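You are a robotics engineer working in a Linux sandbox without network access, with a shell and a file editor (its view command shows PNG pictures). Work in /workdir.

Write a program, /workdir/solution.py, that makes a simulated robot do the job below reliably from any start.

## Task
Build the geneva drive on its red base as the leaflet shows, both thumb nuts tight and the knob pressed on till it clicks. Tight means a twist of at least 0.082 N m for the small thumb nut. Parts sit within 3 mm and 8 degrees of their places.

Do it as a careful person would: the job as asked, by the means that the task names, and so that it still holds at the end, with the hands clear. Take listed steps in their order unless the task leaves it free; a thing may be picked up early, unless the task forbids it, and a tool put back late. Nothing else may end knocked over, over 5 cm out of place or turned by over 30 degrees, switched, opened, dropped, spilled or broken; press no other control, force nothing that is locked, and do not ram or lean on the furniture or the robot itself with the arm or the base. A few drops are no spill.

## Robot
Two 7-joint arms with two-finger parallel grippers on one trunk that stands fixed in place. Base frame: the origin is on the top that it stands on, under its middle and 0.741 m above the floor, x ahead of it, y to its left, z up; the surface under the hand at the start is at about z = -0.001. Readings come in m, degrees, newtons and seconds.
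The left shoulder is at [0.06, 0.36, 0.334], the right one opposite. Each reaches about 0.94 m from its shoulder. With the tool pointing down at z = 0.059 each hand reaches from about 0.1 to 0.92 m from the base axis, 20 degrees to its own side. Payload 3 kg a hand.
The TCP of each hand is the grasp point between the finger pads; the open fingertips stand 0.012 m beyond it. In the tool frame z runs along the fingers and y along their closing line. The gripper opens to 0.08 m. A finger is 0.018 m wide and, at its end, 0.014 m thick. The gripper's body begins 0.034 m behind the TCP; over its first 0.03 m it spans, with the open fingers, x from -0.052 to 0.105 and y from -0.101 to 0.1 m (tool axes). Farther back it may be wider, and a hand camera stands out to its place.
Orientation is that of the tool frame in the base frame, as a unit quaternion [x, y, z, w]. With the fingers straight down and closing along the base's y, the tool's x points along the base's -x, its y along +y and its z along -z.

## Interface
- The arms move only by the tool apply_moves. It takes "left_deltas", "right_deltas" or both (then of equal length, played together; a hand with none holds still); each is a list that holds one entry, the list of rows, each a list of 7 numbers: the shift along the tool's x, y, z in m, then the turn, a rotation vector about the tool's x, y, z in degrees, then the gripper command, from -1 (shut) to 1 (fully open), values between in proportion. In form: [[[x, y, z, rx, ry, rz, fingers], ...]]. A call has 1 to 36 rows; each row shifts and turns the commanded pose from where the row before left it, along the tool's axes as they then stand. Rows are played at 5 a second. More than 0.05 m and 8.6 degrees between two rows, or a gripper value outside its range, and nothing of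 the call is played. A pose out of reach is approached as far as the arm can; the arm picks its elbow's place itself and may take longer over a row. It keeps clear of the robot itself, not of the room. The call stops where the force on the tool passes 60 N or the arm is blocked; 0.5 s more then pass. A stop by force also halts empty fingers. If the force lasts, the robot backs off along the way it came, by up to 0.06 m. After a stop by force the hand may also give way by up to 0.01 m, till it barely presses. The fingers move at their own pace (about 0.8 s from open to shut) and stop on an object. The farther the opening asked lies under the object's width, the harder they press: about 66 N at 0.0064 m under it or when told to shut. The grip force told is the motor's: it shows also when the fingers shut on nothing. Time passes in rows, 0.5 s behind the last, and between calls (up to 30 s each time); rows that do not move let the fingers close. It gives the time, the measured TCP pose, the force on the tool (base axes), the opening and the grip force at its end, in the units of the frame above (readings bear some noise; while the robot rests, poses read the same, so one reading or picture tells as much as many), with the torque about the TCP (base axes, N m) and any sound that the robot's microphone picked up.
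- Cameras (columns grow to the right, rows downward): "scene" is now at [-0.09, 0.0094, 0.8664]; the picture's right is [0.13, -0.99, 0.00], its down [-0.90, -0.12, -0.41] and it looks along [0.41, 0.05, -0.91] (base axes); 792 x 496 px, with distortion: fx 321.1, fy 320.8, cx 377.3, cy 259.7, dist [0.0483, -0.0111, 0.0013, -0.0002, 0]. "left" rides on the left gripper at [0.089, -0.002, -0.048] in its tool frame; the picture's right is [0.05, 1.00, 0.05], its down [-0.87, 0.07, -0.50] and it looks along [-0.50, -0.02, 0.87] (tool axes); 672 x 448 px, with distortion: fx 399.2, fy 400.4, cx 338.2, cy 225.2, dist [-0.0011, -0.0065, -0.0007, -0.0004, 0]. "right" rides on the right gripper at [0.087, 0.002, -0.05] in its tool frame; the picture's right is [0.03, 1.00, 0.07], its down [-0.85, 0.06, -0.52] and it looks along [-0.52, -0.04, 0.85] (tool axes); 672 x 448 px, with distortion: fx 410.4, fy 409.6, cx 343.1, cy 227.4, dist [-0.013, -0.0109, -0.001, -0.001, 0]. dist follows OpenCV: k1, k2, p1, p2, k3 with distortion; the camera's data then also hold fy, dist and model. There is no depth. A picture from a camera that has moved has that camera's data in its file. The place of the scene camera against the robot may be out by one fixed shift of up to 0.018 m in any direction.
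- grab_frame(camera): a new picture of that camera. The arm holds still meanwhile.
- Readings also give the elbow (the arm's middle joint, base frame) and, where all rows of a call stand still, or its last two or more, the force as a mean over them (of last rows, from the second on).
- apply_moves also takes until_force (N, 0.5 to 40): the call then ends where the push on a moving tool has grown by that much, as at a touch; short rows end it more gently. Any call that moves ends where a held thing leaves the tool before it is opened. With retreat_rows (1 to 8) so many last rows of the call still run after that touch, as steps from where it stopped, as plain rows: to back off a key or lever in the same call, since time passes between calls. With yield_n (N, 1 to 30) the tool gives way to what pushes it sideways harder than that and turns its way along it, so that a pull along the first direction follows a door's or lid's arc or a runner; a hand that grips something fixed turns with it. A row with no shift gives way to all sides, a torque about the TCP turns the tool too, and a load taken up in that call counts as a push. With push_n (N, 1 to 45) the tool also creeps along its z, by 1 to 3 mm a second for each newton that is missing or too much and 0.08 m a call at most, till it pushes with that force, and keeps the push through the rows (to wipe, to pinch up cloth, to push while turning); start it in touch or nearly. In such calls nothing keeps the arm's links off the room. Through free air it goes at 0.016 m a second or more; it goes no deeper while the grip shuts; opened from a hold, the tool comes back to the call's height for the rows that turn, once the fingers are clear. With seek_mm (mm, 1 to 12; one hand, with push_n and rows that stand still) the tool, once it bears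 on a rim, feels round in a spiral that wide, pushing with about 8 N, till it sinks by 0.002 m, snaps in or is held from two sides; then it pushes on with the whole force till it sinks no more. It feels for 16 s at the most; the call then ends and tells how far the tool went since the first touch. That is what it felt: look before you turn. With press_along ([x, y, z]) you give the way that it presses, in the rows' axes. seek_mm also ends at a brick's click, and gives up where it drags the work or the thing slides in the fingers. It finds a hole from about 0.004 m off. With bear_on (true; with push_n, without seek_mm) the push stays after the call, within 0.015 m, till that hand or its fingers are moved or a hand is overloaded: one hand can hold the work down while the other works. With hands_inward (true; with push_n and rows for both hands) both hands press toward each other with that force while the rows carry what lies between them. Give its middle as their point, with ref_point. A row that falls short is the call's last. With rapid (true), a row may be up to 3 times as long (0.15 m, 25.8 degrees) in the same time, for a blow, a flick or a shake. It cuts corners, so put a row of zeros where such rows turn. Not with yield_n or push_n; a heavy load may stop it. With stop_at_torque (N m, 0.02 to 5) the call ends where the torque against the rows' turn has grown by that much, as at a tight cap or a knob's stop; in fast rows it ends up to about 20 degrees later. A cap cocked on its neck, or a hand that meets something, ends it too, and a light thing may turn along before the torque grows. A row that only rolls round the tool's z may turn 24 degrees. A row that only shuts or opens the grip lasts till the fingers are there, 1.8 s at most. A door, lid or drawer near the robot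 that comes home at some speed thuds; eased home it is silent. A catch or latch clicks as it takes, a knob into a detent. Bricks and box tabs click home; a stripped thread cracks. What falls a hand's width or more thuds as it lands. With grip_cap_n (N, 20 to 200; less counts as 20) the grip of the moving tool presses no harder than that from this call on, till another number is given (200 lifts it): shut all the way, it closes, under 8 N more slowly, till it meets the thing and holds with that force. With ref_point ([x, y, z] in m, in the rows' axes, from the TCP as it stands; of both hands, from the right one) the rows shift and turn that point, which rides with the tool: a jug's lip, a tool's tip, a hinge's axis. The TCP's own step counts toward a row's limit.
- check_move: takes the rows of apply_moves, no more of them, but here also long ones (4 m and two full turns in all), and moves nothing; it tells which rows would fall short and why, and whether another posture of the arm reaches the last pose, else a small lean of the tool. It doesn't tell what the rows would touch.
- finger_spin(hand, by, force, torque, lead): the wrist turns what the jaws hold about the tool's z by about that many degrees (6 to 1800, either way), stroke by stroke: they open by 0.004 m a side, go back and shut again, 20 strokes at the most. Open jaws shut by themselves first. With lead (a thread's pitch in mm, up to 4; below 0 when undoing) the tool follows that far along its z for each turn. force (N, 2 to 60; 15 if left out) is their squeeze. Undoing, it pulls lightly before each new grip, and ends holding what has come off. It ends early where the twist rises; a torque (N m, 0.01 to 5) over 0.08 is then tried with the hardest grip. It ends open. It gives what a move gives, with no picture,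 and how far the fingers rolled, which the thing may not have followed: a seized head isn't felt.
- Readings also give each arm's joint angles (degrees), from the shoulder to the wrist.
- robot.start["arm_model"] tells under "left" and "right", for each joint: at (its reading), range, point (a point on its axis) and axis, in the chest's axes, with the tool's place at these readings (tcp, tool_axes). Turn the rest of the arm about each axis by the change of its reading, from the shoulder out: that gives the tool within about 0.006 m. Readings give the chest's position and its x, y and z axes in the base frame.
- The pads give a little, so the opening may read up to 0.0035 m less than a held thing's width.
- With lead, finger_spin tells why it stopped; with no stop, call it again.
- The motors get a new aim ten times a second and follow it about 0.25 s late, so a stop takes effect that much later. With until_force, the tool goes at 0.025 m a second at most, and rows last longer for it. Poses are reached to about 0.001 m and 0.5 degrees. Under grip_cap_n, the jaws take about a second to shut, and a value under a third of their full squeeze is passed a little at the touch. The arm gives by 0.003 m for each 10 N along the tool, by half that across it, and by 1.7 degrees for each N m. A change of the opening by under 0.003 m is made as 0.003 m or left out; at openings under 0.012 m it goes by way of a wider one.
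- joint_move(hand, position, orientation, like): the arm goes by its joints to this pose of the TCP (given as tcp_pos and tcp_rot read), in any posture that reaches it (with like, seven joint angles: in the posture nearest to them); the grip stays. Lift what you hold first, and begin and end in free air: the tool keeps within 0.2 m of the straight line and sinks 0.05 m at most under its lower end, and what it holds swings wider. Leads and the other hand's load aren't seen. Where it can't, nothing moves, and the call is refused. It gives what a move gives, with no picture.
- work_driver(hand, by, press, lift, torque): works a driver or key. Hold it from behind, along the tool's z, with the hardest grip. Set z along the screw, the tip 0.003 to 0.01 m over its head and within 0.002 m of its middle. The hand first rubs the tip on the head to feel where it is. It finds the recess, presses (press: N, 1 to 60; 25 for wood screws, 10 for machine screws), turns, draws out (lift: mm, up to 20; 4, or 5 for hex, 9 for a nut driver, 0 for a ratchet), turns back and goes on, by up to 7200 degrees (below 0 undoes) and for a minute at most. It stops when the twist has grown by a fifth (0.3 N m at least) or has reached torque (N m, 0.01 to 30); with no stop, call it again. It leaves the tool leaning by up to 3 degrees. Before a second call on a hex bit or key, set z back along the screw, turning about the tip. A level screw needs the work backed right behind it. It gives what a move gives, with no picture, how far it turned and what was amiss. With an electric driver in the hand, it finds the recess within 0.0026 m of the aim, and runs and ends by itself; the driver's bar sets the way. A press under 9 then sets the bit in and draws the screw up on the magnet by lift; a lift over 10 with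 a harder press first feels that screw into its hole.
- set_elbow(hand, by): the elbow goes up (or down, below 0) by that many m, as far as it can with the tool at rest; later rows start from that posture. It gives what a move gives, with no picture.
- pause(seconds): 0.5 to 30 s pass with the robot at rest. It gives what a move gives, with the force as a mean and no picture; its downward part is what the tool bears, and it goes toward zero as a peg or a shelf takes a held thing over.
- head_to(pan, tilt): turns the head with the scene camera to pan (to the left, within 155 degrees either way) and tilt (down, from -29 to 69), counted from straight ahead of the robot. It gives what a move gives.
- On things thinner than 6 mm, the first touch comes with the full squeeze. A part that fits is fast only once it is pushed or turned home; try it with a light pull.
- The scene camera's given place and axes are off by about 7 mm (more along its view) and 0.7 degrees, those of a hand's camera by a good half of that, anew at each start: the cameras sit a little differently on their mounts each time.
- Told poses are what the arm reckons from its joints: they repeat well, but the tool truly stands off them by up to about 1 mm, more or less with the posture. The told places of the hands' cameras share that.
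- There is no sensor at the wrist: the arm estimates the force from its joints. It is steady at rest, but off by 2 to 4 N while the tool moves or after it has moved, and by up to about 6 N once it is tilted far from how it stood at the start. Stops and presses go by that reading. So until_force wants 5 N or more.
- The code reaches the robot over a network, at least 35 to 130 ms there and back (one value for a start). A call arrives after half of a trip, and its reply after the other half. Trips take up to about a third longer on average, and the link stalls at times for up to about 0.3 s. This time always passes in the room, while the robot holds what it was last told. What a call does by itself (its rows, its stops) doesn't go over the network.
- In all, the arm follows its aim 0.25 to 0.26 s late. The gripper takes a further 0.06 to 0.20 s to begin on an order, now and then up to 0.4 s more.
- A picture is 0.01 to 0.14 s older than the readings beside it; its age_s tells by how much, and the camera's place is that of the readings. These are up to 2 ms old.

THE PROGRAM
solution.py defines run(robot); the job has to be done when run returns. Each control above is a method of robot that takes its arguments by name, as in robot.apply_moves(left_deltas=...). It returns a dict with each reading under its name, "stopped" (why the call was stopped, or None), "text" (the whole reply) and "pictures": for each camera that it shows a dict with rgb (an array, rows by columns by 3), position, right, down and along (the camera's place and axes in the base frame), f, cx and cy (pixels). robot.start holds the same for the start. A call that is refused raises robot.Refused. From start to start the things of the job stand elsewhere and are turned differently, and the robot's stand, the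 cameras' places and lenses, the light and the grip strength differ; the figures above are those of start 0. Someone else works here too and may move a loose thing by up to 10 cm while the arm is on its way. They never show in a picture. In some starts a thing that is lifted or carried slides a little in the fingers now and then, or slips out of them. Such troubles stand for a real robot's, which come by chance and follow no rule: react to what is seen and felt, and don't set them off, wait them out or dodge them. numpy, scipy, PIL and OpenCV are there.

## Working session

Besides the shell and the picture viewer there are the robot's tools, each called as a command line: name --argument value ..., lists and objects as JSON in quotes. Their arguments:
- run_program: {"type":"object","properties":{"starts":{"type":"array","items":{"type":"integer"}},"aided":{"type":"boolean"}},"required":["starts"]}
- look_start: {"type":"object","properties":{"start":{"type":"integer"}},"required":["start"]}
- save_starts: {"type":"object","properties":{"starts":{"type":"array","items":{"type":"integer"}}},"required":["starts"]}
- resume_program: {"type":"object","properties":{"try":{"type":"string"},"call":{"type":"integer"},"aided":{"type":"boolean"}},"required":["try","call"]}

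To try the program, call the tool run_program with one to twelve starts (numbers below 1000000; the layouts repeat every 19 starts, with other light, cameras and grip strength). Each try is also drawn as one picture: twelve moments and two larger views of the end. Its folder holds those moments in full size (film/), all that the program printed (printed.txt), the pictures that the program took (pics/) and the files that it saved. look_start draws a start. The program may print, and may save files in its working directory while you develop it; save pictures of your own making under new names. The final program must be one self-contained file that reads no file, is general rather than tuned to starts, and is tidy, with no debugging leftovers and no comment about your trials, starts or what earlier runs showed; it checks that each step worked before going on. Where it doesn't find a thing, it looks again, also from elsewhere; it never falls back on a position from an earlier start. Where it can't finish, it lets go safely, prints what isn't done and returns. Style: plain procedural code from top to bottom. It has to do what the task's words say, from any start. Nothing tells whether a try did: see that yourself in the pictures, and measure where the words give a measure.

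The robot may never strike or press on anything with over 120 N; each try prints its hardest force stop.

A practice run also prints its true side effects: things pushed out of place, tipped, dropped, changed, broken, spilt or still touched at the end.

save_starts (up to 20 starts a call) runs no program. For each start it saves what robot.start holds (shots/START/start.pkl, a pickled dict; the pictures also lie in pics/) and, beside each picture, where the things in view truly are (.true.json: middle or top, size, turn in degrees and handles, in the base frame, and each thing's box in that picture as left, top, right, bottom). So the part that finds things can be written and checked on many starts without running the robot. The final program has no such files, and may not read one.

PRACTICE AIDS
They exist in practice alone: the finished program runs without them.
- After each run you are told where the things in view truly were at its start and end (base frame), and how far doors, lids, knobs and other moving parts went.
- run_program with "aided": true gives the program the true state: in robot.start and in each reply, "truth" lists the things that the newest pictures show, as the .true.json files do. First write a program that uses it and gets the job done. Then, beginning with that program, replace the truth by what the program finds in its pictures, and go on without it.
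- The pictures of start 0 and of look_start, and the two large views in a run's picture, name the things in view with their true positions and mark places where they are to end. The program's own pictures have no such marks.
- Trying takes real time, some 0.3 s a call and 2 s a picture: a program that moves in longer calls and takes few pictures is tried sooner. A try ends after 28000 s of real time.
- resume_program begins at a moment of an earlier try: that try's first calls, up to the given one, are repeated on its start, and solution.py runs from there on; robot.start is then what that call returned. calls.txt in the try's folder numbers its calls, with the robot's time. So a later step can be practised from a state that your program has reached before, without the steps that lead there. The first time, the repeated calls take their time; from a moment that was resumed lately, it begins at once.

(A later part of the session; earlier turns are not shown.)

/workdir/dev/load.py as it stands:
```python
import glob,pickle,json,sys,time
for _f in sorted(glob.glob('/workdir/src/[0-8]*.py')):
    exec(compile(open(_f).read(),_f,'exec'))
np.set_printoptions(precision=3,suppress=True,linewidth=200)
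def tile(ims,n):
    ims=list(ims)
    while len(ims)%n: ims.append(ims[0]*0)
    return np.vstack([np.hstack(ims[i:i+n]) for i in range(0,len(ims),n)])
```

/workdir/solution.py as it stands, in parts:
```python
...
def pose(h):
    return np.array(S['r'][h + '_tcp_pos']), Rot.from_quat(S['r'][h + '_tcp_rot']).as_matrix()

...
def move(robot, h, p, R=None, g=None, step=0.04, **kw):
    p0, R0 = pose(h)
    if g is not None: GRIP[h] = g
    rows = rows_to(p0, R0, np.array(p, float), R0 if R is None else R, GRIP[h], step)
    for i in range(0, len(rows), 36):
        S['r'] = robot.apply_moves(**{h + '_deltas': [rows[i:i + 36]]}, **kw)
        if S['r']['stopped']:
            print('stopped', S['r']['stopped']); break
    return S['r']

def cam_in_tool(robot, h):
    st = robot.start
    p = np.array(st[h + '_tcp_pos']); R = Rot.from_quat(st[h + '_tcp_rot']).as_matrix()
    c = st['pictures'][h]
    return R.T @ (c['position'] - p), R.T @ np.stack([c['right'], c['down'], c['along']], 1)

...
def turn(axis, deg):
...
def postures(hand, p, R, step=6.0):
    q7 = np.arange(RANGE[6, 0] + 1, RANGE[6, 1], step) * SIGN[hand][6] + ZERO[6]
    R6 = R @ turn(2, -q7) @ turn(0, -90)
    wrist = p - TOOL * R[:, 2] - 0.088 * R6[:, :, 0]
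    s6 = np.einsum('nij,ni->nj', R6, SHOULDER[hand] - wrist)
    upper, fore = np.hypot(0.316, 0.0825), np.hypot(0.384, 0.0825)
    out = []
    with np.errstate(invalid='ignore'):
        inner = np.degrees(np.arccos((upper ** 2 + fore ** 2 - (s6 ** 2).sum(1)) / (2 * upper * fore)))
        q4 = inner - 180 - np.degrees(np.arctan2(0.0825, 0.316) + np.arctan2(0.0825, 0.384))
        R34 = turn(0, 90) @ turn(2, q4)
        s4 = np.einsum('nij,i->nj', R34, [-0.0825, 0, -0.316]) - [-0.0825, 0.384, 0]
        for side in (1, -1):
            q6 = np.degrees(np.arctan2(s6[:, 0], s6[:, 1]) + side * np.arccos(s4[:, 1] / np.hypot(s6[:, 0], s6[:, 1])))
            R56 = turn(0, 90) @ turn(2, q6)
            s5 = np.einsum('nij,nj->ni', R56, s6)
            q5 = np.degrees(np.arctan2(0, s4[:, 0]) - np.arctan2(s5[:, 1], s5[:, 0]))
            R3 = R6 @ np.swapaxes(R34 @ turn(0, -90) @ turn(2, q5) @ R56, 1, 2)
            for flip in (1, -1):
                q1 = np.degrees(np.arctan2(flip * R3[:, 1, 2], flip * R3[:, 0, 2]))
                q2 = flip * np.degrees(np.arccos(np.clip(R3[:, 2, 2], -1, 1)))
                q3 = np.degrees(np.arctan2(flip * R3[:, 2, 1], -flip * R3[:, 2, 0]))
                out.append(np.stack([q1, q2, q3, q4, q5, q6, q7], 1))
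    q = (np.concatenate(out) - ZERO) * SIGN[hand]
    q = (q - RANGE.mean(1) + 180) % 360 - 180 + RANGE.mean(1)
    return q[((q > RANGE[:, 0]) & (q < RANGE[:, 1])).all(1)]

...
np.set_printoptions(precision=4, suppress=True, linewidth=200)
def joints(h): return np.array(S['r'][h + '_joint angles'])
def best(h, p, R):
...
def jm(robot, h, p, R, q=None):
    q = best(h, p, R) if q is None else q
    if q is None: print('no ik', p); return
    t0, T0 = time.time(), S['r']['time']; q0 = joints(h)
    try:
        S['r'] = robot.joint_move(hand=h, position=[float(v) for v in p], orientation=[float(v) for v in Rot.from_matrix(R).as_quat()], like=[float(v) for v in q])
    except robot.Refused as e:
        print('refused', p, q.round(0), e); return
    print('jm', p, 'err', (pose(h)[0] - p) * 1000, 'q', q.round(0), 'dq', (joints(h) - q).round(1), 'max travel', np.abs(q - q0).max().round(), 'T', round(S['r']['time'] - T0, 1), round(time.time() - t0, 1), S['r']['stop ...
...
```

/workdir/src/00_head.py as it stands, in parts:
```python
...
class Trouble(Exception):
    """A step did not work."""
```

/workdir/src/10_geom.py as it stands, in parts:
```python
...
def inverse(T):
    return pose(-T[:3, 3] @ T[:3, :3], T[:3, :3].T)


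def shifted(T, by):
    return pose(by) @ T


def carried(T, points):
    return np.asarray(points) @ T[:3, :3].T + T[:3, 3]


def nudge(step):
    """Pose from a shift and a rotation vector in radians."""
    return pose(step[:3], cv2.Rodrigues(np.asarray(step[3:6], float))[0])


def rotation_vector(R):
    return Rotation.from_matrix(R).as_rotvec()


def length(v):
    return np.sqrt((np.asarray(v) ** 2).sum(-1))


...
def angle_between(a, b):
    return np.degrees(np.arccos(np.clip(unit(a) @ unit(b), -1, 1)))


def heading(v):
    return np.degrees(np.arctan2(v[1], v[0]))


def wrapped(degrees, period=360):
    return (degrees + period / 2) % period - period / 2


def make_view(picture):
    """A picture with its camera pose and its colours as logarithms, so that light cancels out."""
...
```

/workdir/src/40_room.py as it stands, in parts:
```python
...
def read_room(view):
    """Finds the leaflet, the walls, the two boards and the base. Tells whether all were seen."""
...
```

View /workdir/dev/a.png

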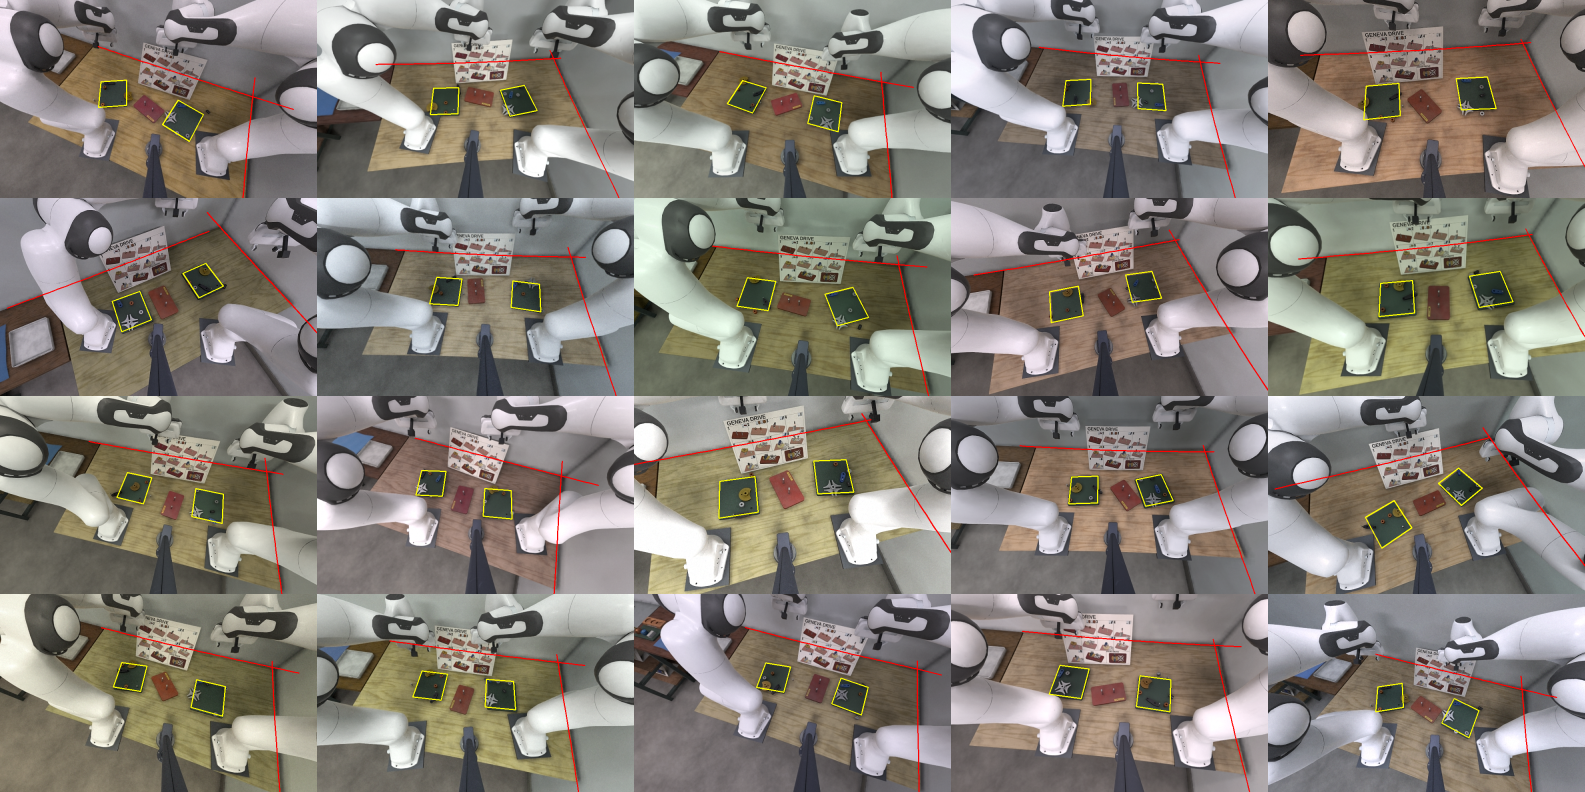

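```bash
cd /workdir; cat > src/50_arm.py <<'EOF'
# ---------------------------------------------------------------- the arms: postures and free room

# Each link as (offset, length, twist), from the shoulder to the wrist.
LINKS = [(0, 0, -90), (0, 0.316, 90), (0.0825, 0, 90), (-0.0825, 0.384, -90), (0, 0, 90), (0.088, 0, 90)]
WRIST_TO_TCP = 0.207
SHOULDER = {'left': np.array([0.06, 0.36, 0.334]), 'right': np.array([0.06, -0.36, 0.334])}
JOINT_SIGN = {'left': np.array([-1, 1, -1, -1, -1, -1, -1]), 'right': np.array([1, 1, 1, -1, 1, -1, 1])}
JOINT_ZERO = np.array([0, 0, 0, 0, 0, 180, 180])
JOINT_RANGE = np.array([[-164, 164], [-99, 99], [-164, 164], [6, 174], [-164, 164], [-33, 179], [-209, 119]])
# Balls that cover an arm, as (link, x, y, z, radius); link 7 is the tool.
BALLS = np.array([
    (1, 0, 0, 0.06, 0.062), (1, 0, 0, -0.06, 0.062), (2, 0, 0, -0.2, 0.06), (2, 0, 0, -0.1, 0.06),
    (3, 0, 0, 0.05, 0.062), (3, 0, 0, -0.05, 0.062), (4, 0, 0, -0.29, 0.06), (4, 0, 0, -0.2, 0.06),
    (4, 0, 0.05, -0.1, 0.055), (4, 0, -0.05, -0.1, 0.055), (4, 0, 0.07, 0, 0.055), (4, 0, -0.07, 0, 0.055),
    (6, 0, 0, -0.04, 0.05), (6, 0, 0, 0.02, 0.05), (6, 0, 0, 0.08, 0.052),
    (7, 0, 0.075, -0.06, 0.036), (7, 0, -0.075, -0.06, 0.036), (7, -0.005, 0, -0.07, 0.047),
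    (7, 0.085, 0, -0.06, 0.034), (7, 0, 0.035, -0.012, 0.024), (7, 0, -0.035, -0.012, 0.024)])
UPPER_ARM, FROM_ELBOW, FROM_WRIST, GRIPPER = slice(0, 4), slice(4, None), slice(10, None), slice(15, None)
CLUTTER_HEIGHT, MODEL_HEIGHT = 0.062, 0.105


def link_frames(hand, joints):
    """Position and axes of every link and, last, of the tool, for one posture or many."""
    q = np.asarray(joints, float) * JOINT_SIGN[hand] + JOINT_ZERO
    R = turn(2, q[..., 0])
    p = np.broadcast_to(SHOULDER[hand], R.shape[:-1])
    frames = [(p, R)]
    for i, (offset, reach, twist) in enumerate(LINKS, 1):
        p = p + offset * R[..., 0]
        R = R @ turn(0, twist) @ turn(2, q[..., i])
        p = p + reach * R[..., 2]
        frames.append((p, R))
    return frames + [(p + WRIST_TO_TCP * R[..., 2], R)]


def postures(hand, T):
    """All postures that reach a tool pose, in steps of the last joint."""
    q7 = np.arange(*JOINT_RANGE[6], 2.0) * JOINT_SIGN[hand][6] + JOINT_ZERO[6]
    (_, upper, _), (elbow, _, _), (_, fore, _), _, (wrist_offset, _, _) = LINKS[1:]
    R6 = T[:3, :3] @ turn(2, -q7) @ turn(0, -90)
    wrist = T[:3, 3] - WRIST_TO_TCP * T[:3, 2] - wrist_offset * R6[:, :, 0]
    s6 = np.einsum('nij,ni->nj', R6, SHOULDER[hand] - wrist)  # the shoulder as link 6 sees it
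    a, b = np.hypot(upper, elbow), np.hypot(fore, elbow)
    found = []
    with np.errstate(invalid='ignore'):
        bend = np.arccos((a * a + b * b - (s6 ** 2).sum(1)) / (2 * a * b))
        q4 = np.degrees(bend - np.arctan2(elbow, upper) - np.arctan2(elbow, fore)) - 180
        R34 = turn(0, 90) @ turn(2, q4)
        s4 = np.einsum('nij,i->nj', R34, [-elbow, 0, -upper]) - [-elbow, fore, 0]
        for side in (1, -1):
            q6 = np.degrees(np.arctan2(s6[:, 0], s6[:, 1]) + side * np.arccos(s4[:, 1] / length(s6[:, :2])))
            R56 = turn(0, 90) @ turn(2, q6)
            s5 = np.einsum('nij,nj->ni', R56, s6)
            q5 = np.degrees(np.arctan2(0, s4[:, 0]) - np.arctan2(s5[:, 1], s5[:, 0]))
            R3 = R6 @ np.swapaxes(R34 @ turn(0, -90) @ turn(2, q5) @ R56, 1, 2)
            for flip in (1, -1):
                q1 = np.degrees(np.arctan2(flip * R3[:, 1, 2], flip * R3[:, 0, 2]))
                q2 = flip * np.degrees(np.arccos(np.clip(R3[:, 2, 2], -1, 1)))
                q3 = np.degrees(np.arctan2(flip * R3[:, 2, 1], -flip * R3[:, 2, 0]))
                found.append(np.stack([q1, q2, q3, q4, q5, q6, q7], 1))
        middle = JOINT_RANGE.mean(1)
        q = wrapped((np.concatenate(found) - JOINT_ZERO) * JOINT_SIGN[hand] - middle) + middle
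        return q[((q > JOINT_RANGE[:, 0] + 2) & (q < JOINT_RANGE[:, 1] - 2)).all(1) & (q[:, 3] > 36)]


def ball_places(hand, joints):
    frames = link_frames(hand, joints)
    return np.stack([frames[int(ball[0])][0] + frames[int(ball[0])][1] @ ball[1:4] for ball in BALLS], -2)


def room_gap(points):
    """Distance of points from the walls, the leaflet and the trunk."""
    x, y, z = np.moveaxis(carried(inverse(world.leaflet), points), -1, 0)
    before = (z * LEAFLET_LEAN - x * LEAFLET_HEIGHT) / np.hypot(LEAFLET_LEAN, LEAFLET_HEIGHT)
    beside = np.abs(y) - LEAFLET_HALF_WIDTH
    off = np.maximum(before, z - LEAFLET_HEIGHT)
    gap = np.where((off > 0) & (beside > 0), np.hypot(off, beside), np.maximum(off, beside))
    for normal, distance in world.walls:
        gap = np.minimum(gap, distance - points @ normal)
    return np.minimum(gap, length(points[..., :2]) - 0.06)


def pedestal_gap(points):
    """Distance of points from the columns under the two shoulders."""
    radius = np.interp(points[..., 2], [0.1, 0.2], [0.085, 0.07])
    return np.minimum(*[length(points[..., :2] - SHOULDER[hand][:2]) for hand in HANDS]) - radius


def arm_gap(hand, joints, other_joints, travelling):
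    """Least distance of an arm from all else. A travelling hand also keeps above the parts."""
    balls, radii = ball_places(hand, joints), BALLS[:, 4]
    others = ball_places(other_hand(hand), other_joints)
    outer, outer_radii = balls[:, FROM_WRIST], radii[FROM_WRIST]
    low = balls[..., 2] - radii - world.table
    if travelling:
        low[:, -2:] -= world.overhang[hand]
    else:
        low[:, GRIPPER] = 1
    aside = length(balls[..., :2] - world.base[:2, 3]) - radii - 0.09
    return np.min([
        (room_gap(balls[:, FROM_ELBOW]) - radii[FROM_ELBOW]).min(1),
        (pedestal_gap(outer) - outer_radii).min(1),
        (length(outer[:, :, None] - balls[:, None, UPPER_ARM]) - outer_radii[:, None] - radii[UPPER_ARM]).min((1, 2)),
        (length(balls[:, FROM_ELBOW, None] - others) - radii[FROM_ELBOW, None] - radii).min((1, 2)),
        np.minimum(low - CLUTTER_HEIGHT, np.maximum(low - MODEL_HEIGHT, aside)).min(1) + 0.012], 0)


def best_posture(hand, T, near=None, travelling=False, pull=0.01):
    """The easiest free posture for a tool pose and what it costs, or (None, inf)."""
    q = postures(hand, T)
    spare = np.minimum(q - JOINT_RANGE[:, 0], JOINT_RANGE[:, 1] - q)
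    cost = (np.clip([25, 20, 25, 10, 25, 25, 30] - spare, 0, None) ** 2).sum(1) / 150
    cost += np.clip(65 - q[:, 3], 0, None) ** 2 / 300 + np.abs(q[:, 2]) / 80 + (q[:, 4] / 90) ** 2
    if near is not None:
        cost += pull * length(q - near)
    order = np.argsort(cost)[:90]
    for some in (order[:6], order[6::2]):
        if len(some):
            gap = arm_gap(hand, q[some], world.parked[other_hand(hand)], travelling)
            total = np.where(gap > 0.01, cost[some] + np.clip(0.025 - gap, 0, None) * 60, np.inf)
            if np.isfinite(total.min()):
                return q[some][total.argmin()], total.min()
    return None, np.inf


def parking_posture(hand):
    """High up and folded back, out of the other arm's way and clear of the walls."""
    q = np.array([[swing, lean, 0, bend, 0, 180 - lean - bend, swing - 45]
                  for swing in range(-30, 31, 10) for lean in (-25, -40, -55) for bend in (120, 135, 150)], float)
    balls = ball_places(hand, q)
    gap = (room_gap(balls[:, FROM_ELBOW]) - BALLS[FROM_ELBOW, 4]).min(1)
    tcp = balls[:, -2:].mean(1)
    return q[np.argmax(20 * np.minimum(gap, 0.05) + np.abs(tcp[:, 1]) + 2 * np.minimum(tcp[:, 2], 0.52))]


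def way_to(hand, goal):
    """Postures through which the arm gets to the goal without touching anything."""
    start, other = joints_of(hand), joints_of(other_hand(hand))
    needed = min(0.01, arm_gap(hand, np.array([start, goal]), other, True).min() - 0.002)

    def free(a, b):
        steps = np.linspace(a, b, int(np.abs(b - a).max() / 3) + 3)
        return arm_gap(hand, steps, other, True).min() >= needed

    if free(start, goal):
        return [goal]
    random = np.random.default_rng(0)
    for spread in (10, 20, 35, 50):
        for _ in range(60):
            swerve = random.normal(0, spread, 7) * [1, 1, 1, 1, 1, 1, 0.5]
            stops = [np.clip(start + share * (goal - start) + swerve, JOINT_RANGE[:, 0] + 5, JOINT_RANGE[:, 1] - 5)
                     for share in (0.15, 0.85)]
            if free(start, stops[0]) and free(stops[1], goal) and free(*stops):
                return stops + [goal]
    raise Trouble(f'the {hand} arm finds no free way')


# ---------------------------------------------------------------- the arms: moving and looking

def other_hand(hand):
    return 'right' if hand == 'left' else 'left'


def command(name, **arguments):
    """Calls one of the robot's controls and keeps its readings."""
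    try:
        world.reading = getattr(world.robot, name)(**arguments)
    except world.robot.Refused as refusal:
        raise Trouble(f'{name} was refused: {refusal}') from None
    return world.reading


def joints_of(hand):
    return np.array(world.reading[hand + '_joint angles'])


def tool_of(hand):
    return pose(world.reading[hand + '_tcp_pos'], Rotation.from_quat(world.reading[hand + '_tcp_rot']).as_matrix())


def gap_of(hand):
    return world.reading[hand + '_finger_gap']


def pointing_down(yaw, tilt=0.0):
    """Tool axes with the camera behind the hand as seen along yaw; a positive tilt raises the camera."""
    return turn(2, yaw) @ turn(1, 180 + tilt)


def play(hand, rows, **options):
    """Plays rows of shifts and turns with the opening that the fingers were last given."""
    fingers = float(np.clip(world.opening[hand] / 0.04 - 1, -1, 1))
    return command('apply_moves', **{hand + '_deltas': [[[*map(float, row), fingers] for row in rows]]}, **options)


def go_straight(hand, T, step=0.03, **options):
    """Moves the tool in a line. Tells whether it got there without being stopped."""
    start = world.aim[hand]
    shift, twist = T[:3, 3] - start[:3, 3], rotation_vector(start[:3, :3].T @ T[:3, :3])
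    count = min(36, int(max(length(shift) / step, np.degrees(length(twist)) / 7)) + 1)
    rows = [[*(shift / count) @ (start @ nudge(np.r_[0, 0, 0, twist * i / count]))[:3, :3], *np.degrees(twist) / count]
            for i in range(count)]
    if not play(hand, rows, **options)['stopped']:
        world.aim[hand] = T
        return True
    share = np.clip((tool_of(hand)[:3, 3] - start[:3, 3]) @ shift / max(shift @ shift, 1e-9), 0, 1)
    world.aim[hand] = shifted(start @ nudge(np.r_[0, 0, 0, twist * share]), shift * share)
    return False


def set_fingers(hand, opening, **options):
    world.opening[hand] = opening
    play(hand, np.zeros((2, 6)), **options)


def travel(hand, goal):
    """Takes the arm to a posture by its joints, in legs short enough to stay on the checked way."""
    for stop in way_to(hand, goal):
        start = joints_of(hand)
        legs = int((np.abs(stop - start) / [70, 50, 70, 50, 50, 50, 400]).max()) + 1
        for q in np.linspace(start, stop, legs + 1)[1:]:
            p, R = link_frames(hand, q)[-1]
            reply = command('joint_move', hand=hand, position=p.tolist(), like=q.tolist(),
                            orientation=Rotation.from_matrix(R).as_quat().tolist())
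            world.aim[hand] = tool_of(hand) if reply['stopped'] else pose(p, R)
            if reply['stopped']:
                raise Trouble(f"the {hand} arm was stopped: {reply['stopped']}")


def park(hand):
    if length(tool_of(hand)[:3, 3] - link_frames(hand, world.parked[hand])[-1][0]) > 0.02:
        travel(hand, world.parked[hand])


def go_to(hand, T, near=None):
    """Parks the other arm and brings this tool to a pose in free air."""
    goal, _ = best_posture(hand, T, joints_of(hand) if near is None else near, pull=0.01 if near is None else 0.1)
    if goal is None:
        raise Trouble(f'the {hand} arm does not reach there')
    park(other_hand(hand))
    travel(hand, goal)


def look(hand):
    """A new view from a hand's camera, with the camera's place corrected."""
    view = make_view(world.robot.grab_frame(camera=hand)['pictures'][hand])
    view.hand, view.gap = hand, gap_of(hand)
    view.tool = view.told @ inverse(world.mount[hand])
    view.pose = view.told @ world.mount_error[hand]
    return view


def viewing_pose(hand, target, distance, R):
    """Tool pose with these axes at which the target is in the middle of the picture."""
    camera = world.mount[hand] @ world.mount_error[hand]
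    return pose(target - R @ (camera[:3, 3] + distance * camera[:3, 2]), R)
EOF
cat > dev/rec.py <<'EOF'


# ---- development only
import pickle, time, traceback
np.set_printoptions(precision=4, suppress=True, linewidth=200)
LOG = []
_look = look
def look(hand, tag=''):
    g = world.robot.grab_frame(camera=hand)
    view = make_view(g['pictures'][hand])
    view.hand, view.gap = hand, gap_of(hand)
    view.tool = view.told @ inverse(world.mount[hand])
    view.pose = view.told @ world.mount_error[hand]
    view.truth = g.get('truth')
    LOG.append(dict(tag=tag, hand=hand, pic=g['pictures'][hand], truth=g.get('truth'), gap=view.gap, tool=view.tool, pose=view.pose, joints=joints_of(hand)))
    return view

def begin(robot):
    world.robot, world.reading = robot, robot.start
    world.table = -0.005
    world.aim = {h: tool_of(h) for h in HANDS}
    world.opening = {h: 0.08 for h in HANDS}
    world.overhang = {h: 0.0 for h in HANDS}
    world.mount = {h: inverse(tool_of(h)) @ make_view(robot.start['pictures'][h]).told for h in HANDS}
    world.mount_error = {h: np.eye(4) for h in HANDS}
    read_room(make_view(robot.start['pictures']['scene']))
    world.parked = {h: parking_posture(h) for h in HANDS}
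    for h in HANDS: park(h)
    g = robot.grab_frame(camera='scene')
    LOG.append(dict(tag='scene', hand='scene', pic=g['pictures']['scene'], truth=g.get('truth')))
    read_room(make_view(g['pictures']['scene']))
    T = {}
    for t in (robot.start.get('truth') or []) + (g.get('truth') or []):
        if t not in T.setdefault(t['name'], []): T[t['name']].append(t)
    return T

def run(robot):
    try:
        main(robot)
    except Exception:
        traceback.print_exc(file=__import__('sys').stdout)
    pickle.dump(LOG, open('log.pkl', 'wb'))
EOF
cat > dev/ex4.py <<'EOF'

def main(robot):
    T = begin(robot)
    print(world.parked)
    for h, names in (('left', ['model base', 'tall collar', 'drive arm', 'lock cam']),
                     ('right', ['model base', 'star wheel', 'blue crank', 'small thumb nut'])):
        for n in names:
            c = np.array(T[n][0]['centre'])
            az = heading(c - SHOULDER[h])
            views = [(yaw, tl, 0.2 if n == 'model base' else 0.14, c) for yaw, tl in ((-90, -20), (-90, 20), (0, 35), (0, 0), (90, 20), (90, -20), (180, 0), (180, -25))]
            if n == 'model base':
                views += [(yaw, tl, 0.15, c + [0, 0, 0.03]) for yaw, tl in ((135, -35), (90, 0), (40, -30), (0, 30), (-45, -35))]
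            for yaw, tl, d, cc in views:
                for extra in (0, 0.02, 0.04, 0.06):
                    P = viewing_pose(h, cc, d + extra, pointing_down(az + (yaw if h == 'right' else -yaw), tl))
                    if best_posture(h, P, travelling=True)[0] is not None: break
                else:
                    print('skip', n, yaw, tl); continue
                try:
                    go_to(h, P)
                except Trouble as e:
                    print(n, yaw, tl, e); continue
                look(h, f'{n}|{yaw}|{tl}')
    # hand shape by touch
    h = 'right'
    set_fingers(h, 0.02)
    for tl in (0, 20, 40, 50, 60, 70, 80, -10, -20, -30, -40, -50):
        try:
            R = pointing_down(-90 if tl > 0 else 90, tl)
            go_to(h, pose([0.58, -0.3, 0.16], R))
            go_straight(h, pose([0.58, -0.3, 0.085], R))
            go_straight(h, pose([0.58, -0.3, -0.003], R), step=0.003, until_force=7)
            t = tool_of(h)
            print('tilt', tl, 'z', t[2, 3] + 0.002, 'angle', angle_between(t[:3, 2], -UP), world.reading[h + '_contact_force'], world.reading[h + '_ft_torque'])
            go_straight(h, pose([0.58, -0.3, 0.16], R))
        except Trouble as e:
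            print(tl, e)
    # the right hand seen by the left camera
    go_to(h, pose([0.36, -0.1, 0.25], pointing_down(0)))
    world.parked[h] = joints_of(h)
    go_to('left', viewing_pose('left', np.array([0.34, -0.1, 0.28]), 0.26, pointing_down(-90, -55)))
    look('left', 'hand|0')
    go_straight(h, pose([0.36, -0.02, 0.25], pointing_down(90)))
    look('left', 'hand|90')
EOF
cat src/[0-8]*.py dev/rec.py dev/ex4.py > solution.py
```

```text
(no output)
```

run_program --starts '[9]' --aided true

```text
start 9: the program ran to its end; ended at 437 s after 278 calls; force stops 0; side effects: none; picture: runs/006_start9/film.png
truly, at the start (base frame, m): model base middle [0.288, -0.01, 0.04], turned -180.0 degrees; short collar middle [0.388, 0.308, 0.017], turned 62.0 degrees; tall collar middle [0.227, 0.301, 0.023], turned 145.0 degrees; drive arm middle [0.317, 0.16, 0.032], turned 112.0 degrees; drive pin middle [0.262, 0.138, 0.024], turned 121.0 degrees; lock cam middle [0.393, 0.232, 0.023], turned -94.0 degrees; star wheel middle [0.288, -0.285, 0.022], turned 80.0 degrees; blue crank middle [0.357, -0.356, 0.022], turned 82.0 degrees; small thumb nut middle [0.466, -0.21, 0.02], turned 173.0 degrees; small thumb nut middle [0.385, -0.224, 0.02], turned 171.0 degrees; crank knob middle [0.503, -0.249, 0.007], turned 30.0 degrees; geneva drive leaflet middle [0.606, 0.04, 0.131], turned -82.0 degrees; star board middle [0.378, -0.318, 0.005], turned -79.0 degrees; cam board middle [0.31, 0.236, 0.005], turned -83.0 degrees
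truly, at the end (base frame, m): model base middle [0.288, -0.01, 0.04], turned -180.0 degrees; short collar middle [0.388, 0.308, 0.017], turned 62.0 degrees; tall collar middle [0.227, 0.301, 0.023], turned 145.0 degrees; drive arm middle [0.317, 0.16, 0.032], turned 112.0 degrees; drive pin middle [0.262, 0.138, 0.024], turned 121.0 degrees; lock cam middle [0.393, 0.232, 0.023], turned -94.0 degrees; star wheel middle [0.288, -0.285, 0.022], turned 80.0 degrees; blue crank middle [0.357, -0.356, 0.022], turned 82.0 degrees; small thumb nut middle [0.441, -0.3, 0.02], turned 168.0 degrees; small thumb nut middle [0.385, -0.224, 0.02], turned 171.0 degrees; crank knob middle [0.503, -0.249, 0.007], turned 30.0 degrees; geneva drive leaflet middle [0.609, 0.046, 0.131], turned -83.0 degrees; cam board middle [0.31, 0.236, 0.005], turned -83.0 degrees; star board middle [0.378, -0.318, 0.005], turned -79.0 degrees
{'left': array([-30., -25.,   0., 120.,   0.,  85., -75.]), 'right': array([-30., -25.,   0., 120.,   0.,  85., -75.])}
skip model base -45 -35
tall collar -90 -20 joint_move was refused: it found no way there; nothing moved
skip tall collar -90 20
skip tall collar 0 0
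skip tall collar 90 20
tall collar 180 0 joint_move was refused: it found no way there; nothing moved
tall collar 180 -25 joint_move was refused: it found no way there; nothing moved
model base -90 -20 the right arm does not reach there
blue crank 180 0 joint_move was refused: it found no way there; nothing moved
skip small thumb nut 180 -25
tilt 0 z 0.0125 angle 0.16208114283104846 [-0.6, 0.9, 0.3] [-0.12, 0.15, 0.0]
tilt 20 z 0.0147 angle 20.030032709719755 [-0.3, 1.2, 0.2] [-0.03, -0.01, -0.01]
tilt 40 z 0.0152 angle 39.79302671999137 [-1.4, 0.3, 0.1] [-0.26, -0.02, 0.18]
tilt 50 z 0.0149 angle 50.014457563693135 [-1.7, 0.9, 0.9] [-0.23, 0.01, -0.08]
tilt 60 z 0.0223 angle 59.87153211276606 [-1.8, 0.6, -0.7] [-0.13, 0.0, -0.25]
tilt 70 z 0.0332 angle 69.7852706847359 [-1.5, -0.4, 0.3] [-0.42, 0.03, 0.05]
tilt 80 z 0.043300000000000005 angle 79.78733528596695 [-2.4, -1.1, 0.2] [-0.18, 0.03, -0.23]
tilt -10 z 0.0138 angle 9.81696953822978 [-0.3, 1.6, -0.9] [-0.27, 0.0, 0.06]
tilt -20 z 0.0148 angle 19.950411247902828 [-0.3, 1.7, -0.5] [-0.27, 0.1, -0.01]
tilt -30 z 0.0151 angle 29.900310450418726 [-0.3, 0.7, 0.7] [-0.17, 0.04, -0.01]
tilt -40 z 0.0233 angle 39.58562683640676 [-0.3, 1.7, 0.3] [-0.31, 0.07, -0.08]
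tilt -50 z 0.0415 angle 49.94083984150137 [-0.7, 1.1, -1.1] [-0.17, 0.04, -0.09]
```

```bash
cd /workdir; python3 -c "
exec(open('dev/load.py').read())
L=pickle.load(open('runs/006_start9/log.pkl','rb'))
for i,l in enumerate(L):
    T={}
    for t in l['truth']: T.setdefault(t['name'],[]).append(t['centre'])
    print(i,l['hand'],l['tag'],T.get('geneva drive leaflet'),T.get('small thumb nut'))
a=[l['pic']['rgb'][:,:,::-1] for l in L if l['tag'].startswith('hand')]+[l['pic']['rgb'][:,:,::-1] for l in L if l['tag'] in('model base|40|-30','model base|0|30')][:2]
cv2.imwrite('dev/a.png',tile(a,2))
" | cut -c1-130
```

```text
0 scene scene None [[0.466, -0.21, 0.02], [0.385, -0.224, 0.02]]
1 left model base|-90|-20 [[0.606, 0.04, 0.131]] [[0.466, -0.21, 0.02], [0.385, -0.224, 0.02]]
2 left model base|-90|20 [[0.606, 0.04, 0.131]] [[0.466, -0.21, 0.02], [0.385, -0.224, 0.02]]
3 left model base|0|35 [[0.606, 0.04, 0.131]] [[0.466, -0.21, 0.02], [0.385, -0.224, 0.02]]
4 left model base|0|0 [[0.606, 0.04, 0.131]] [[0.466, -0.21, 0.02], [0.385, -0.224, 0.02]]
5 left model base|90|20 [[0.606, 0.04, 0.131]] [[0.466, -0.21, 0.02], [0.385, -0.224, 0.02]]
6 left model base|90|-20 [[0.606, 0.04, 0.131]] [[0.466, -0.21, 0.02], [0.385, -0.224, 0.02]]
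7 left model base|180|0 [[0.606, 0.04, 0.131]] [[0.466, -0.21, 0.02], [0.385, -0.224, 0.02]]
8 left model base|180|-25 [[0.606, 0.04, 0.131]] [[0.466, -0.21, 0.02], [0.385, -0.224, 0.02]]
9 left model base|135|-35 [[0.606, 0.04, 0.131]] [[0.466, -0.21, 0.02], [0.385, -0.224, 0.02]]
10 left model base|90|0 [[0.606, 0.04, 0.131]] [[0.466, -0.21, 0.02], [0.385, -0.224, 0.02]]
11 left model base|40|-30 [[0.606, 0.04, 0.131]] [[0.466, -0.21, 0.02], [0.385, -0.224, 0.02]]
12 left model base|0|30 [[0.606, 0.04, 0.131]] [[0.466, -0.21, 0.02], [0.385, -0.224, 0.02]]
13 left tall collar|0|35 [[0.606, 0.04, 0.131]] [[0.466, -0.21, 0.02], [0.385, -0.224, 0.02]]
14 left tall collar|90|-20 None [[0.466, -0.21, 0.02], [0.385, -0.224, 0.02]]
15 left drive arm|-90|-20 [[0.606, 0.04, 0.131]] [[0.466, -0.21, 0.02], [0.385, -0.224, 0.02]]
16 left drive arm|-90|20 [[0.606, 0.04, 0.131]] [[0.466, -0.21, 0.02], [0.385, -0.224, 0.02]]
17 left drive arm|0|35 [[0.606, 0.04, 0.131]] [[0.466, -0.21, 0.02], [0.385, -0.224, 0.02]]
18 left drive arm|0|0 [[0.606, 0.04, 0.131]] [[0.466, -0.21, 0.02], [0.385, -0.224, 0.02]]
19 left drive arm|90|20 [[0.606, 0.04, 0.131]] [[0.466, -0.21, 0.02], [0.385, -0.224, 0.02]]
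20 left drive arm|90|-20 [[0.606, 0.04, 0.131]] [[0.466, -0.21, 0.02], [0.385, -0.224, 0.02]]
21 left drive arm|180|0 [[0.606, 0.04, 0.131]] [[0.466, -0.21, 0.02], [0.385, -0.224, 0.02]]
22 left drive arm|180|-25 [[0.606, 0.04, 0.131]] [[0.466, -0.21, 0.02], [0.385, -0.224, 0.02]]
23 left lock cam|-90|-20 [[0.606, 0.04, 0.131]] [[0.466, -0.21, 0.02], [0.385, -0.224, 0.02]]
24 left lock cam|-90|20 [[0.609, 0.046, 0.131]] [[0.466, -0.21, 0.02], [0.385, -0.224, 0.02]]
25 left lock cam|0|35 [[0.609, 0.046, 0.131]] [[0.466, -0.21, 0.02], [0.385, -0.224, 0.02]]
26 left lock cam|0|0 [[0.609, 0.046, 0.131]] [[0.466, -0.21, 0.02], [0.385, -0.224, 0.02]]
27 left lock cam|90|20 [[0.609, 0.046, 0.131]] [[0.466, -0.21, 0.02], [0.385, -0.224, 0.02]]
28 left lock cam|90|-20 [[0.609, 0.046, 0.131]] [[0.466, -0.21, 0.02], [0.385, -0.224, 0.02]]
29 left lock cam|180|0 [[0.609, 0.046, 0.131]] [[0.466, -0.21, 0.02], [0.385, -0.224, 0.02]]
30 left lock cam|180|-25 [[0.609, 0.046, 0.131]] [[0.466, -0.21, 0.02], [0.385, -0.224, 0.02]]
31 right model base|-90|20 [[0.609, 0.046, 0.131]] [[0.466, -0.21, 0.02], [0.385, -0.224, 0.02]]
32 right model base|0|35 [[0.609, 0.046, 0.131]] [[0.466, -0.21, 0.02], [0.385, -0.224, 0.02]]
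33 right model base|0|0 [[0.609, 0.046, 0.131]] [[0.466, -0.21, 0.02], [0.385, -0.224, 0.02]]
34 right model base|90|20 [[0.609, 0.046, 0.131]] [[0.466, -0.21, 0.02], [0.385, -0.224, 0.02]]
35 right model base|90|-20 [[0.609, 0.046, 0.131]] [[0.466, -0.21, 0.02], [0.385, -0.224, 0.02]]
36 right model base|180|0 [[0.609, 0.046, 0.131]] [[0.466, -0.21, 0.02], [0.385, -0.224, 0.02]]
37 right model base|180|-25 [[0.609, 0.046, 0.131]] [[0.466, -0.21, 0.02], [0.385, -0.224, 0.02]]
38 right model base|135|-35 [[0.609, 0.046, 0.131]] [[0.466, -0.21, 0.02], [0.385, -0.224, 0.02]]
39 right model base|90|0 [[0.609, 0.046, 0.131]] [[0.466, -0.21, 0.02], [0.385, -0.224, 0.02]]
40 right model base|40|-30 [[0.609, 0.046, 0.131]] [[0.466, -0.21, 0.02], [0.385, -0.224, 0.02]]
41 right model base|0|30 [[0.609, 0.046, 0.131]] [[0.466, -0.21, 0.02], [0.385, -0.224, 0.02]]
42 right model base|-45|-35 [[0.609, 0.046, 0.131]] [[0.466, -0.21, 0.02], [0.385, -0.224, 0.02]]
43 right star wheel|-90|-20 None [[0.466, -0.21, 0.02], [0.385, -0.224, 0.02]]
44 right star wheel|-90|20 None [[0.466, -0.21, 0.02], [0.385, -0.224, 0.02]]
45 right star wheel|0|35 [[0.609, 0.046, 0.131]] [[0.466, -0.21, 0.02], [0.385, -0.224, 0.02]]
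46 right star wheel|0|0 None [[0.466, -0.21, 0.02], [0.385, -0.224, 0.02]]
47 right star wheel|90|20 [[0.609, 0.046, 0.131]] [[0.466, -0.21, 0.02], [0.385, -0.224, 0.02]]
48 right star wheel|90|-20 None [[0.466, -0.21, 0.02], [0.385, -0.224, 0.02]]
49 right star wheel|180|0 None [[0.466, -0.21, 0.02], [0.385, -0.224, 0.02]]
50 right star wheel|180|-25 [[0.609, 0.046, 0.131]] [[0.466, -0.21, 0.02], [0.385, -0.224, 0.02]]
51 right blue crank|-90|-20 None [[0.466, -0.21, 0.02], [0.385, -0.224, 0.02]]
52 right blue crank|-90|20 None [[0.466, -0.21, 0.02], [0.385, -0.224, 0.02]]
53 right blue crank|0|35 None [[0.466, -0.21, 0.02], [0.385, -0.224, 0.02]]
54 right blue crank|0|0 None [[0.466, -0.21, 0.02], [0.385, -0.224, 0.02]]
55 right blue crank|90|20 [[0.609, 0.046, 0.131]] [[0.466, -0.21, 0.02], [0.385, -0.224, 0.02]]
56 right blue crank|90|-20 None [[0.466, -0.21, 0.02], [0.385, -0.224, 0.02]]
57 right blue crank|180|-25 None [[0.466, -0.21, 0.02], [0.385, -0.224, 0.02]]
58 right small thumb nut|-90|-20 [[0.609, 0.046, 0.131]] [[0.466, -0.21, 0.02], [0.385, -0.224, 0.02]]
59 right small thumb nut|-90|20 [[0.609, 0.046, 0.131]] [[0.448, -0.273, 0.02], [0.385, -0.224, 0.02]]
60 right small thumb nut|0|35 [[0.609, 0.046, 0.131]] [[0.441, -0.3, 0.02], [0.385, -0.224, 0.02]]
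61 right small thumb nut|0|0 [[0.609, 0.046, 0.131]] [[0.441, -0.3, 0.02], [0.385, -0.224, 0.02]]
62 right small thumb nut|90|20 [[0.609, 0.046, 0.131]] [[0.441, -0.3, 0.02], [0.385, -0.224, 0.02]]
63 right small thumb nut|90|-20 [[0.609, 0.046, 0.131]] [[0.441, -0.3, 0.02], [0.385, -0.224, 0.02]]
64 right small thumb nut|180|0 [[0.609, 0.046, 0.131]] [[0.441, -0.3, 0.02], [0.385, -0.224, 0.02]]
65 left hand|0 [[0.609, 0.046, 0.131]] [[0.441, -0.3, 0.02], [0.385, -0.224, 0.02]]
66 left hand|90 [[0.609, 0.046, 0.131]] [[0.441, -0.3, 0.02], [0.385, -0.224, 0.02]]
```

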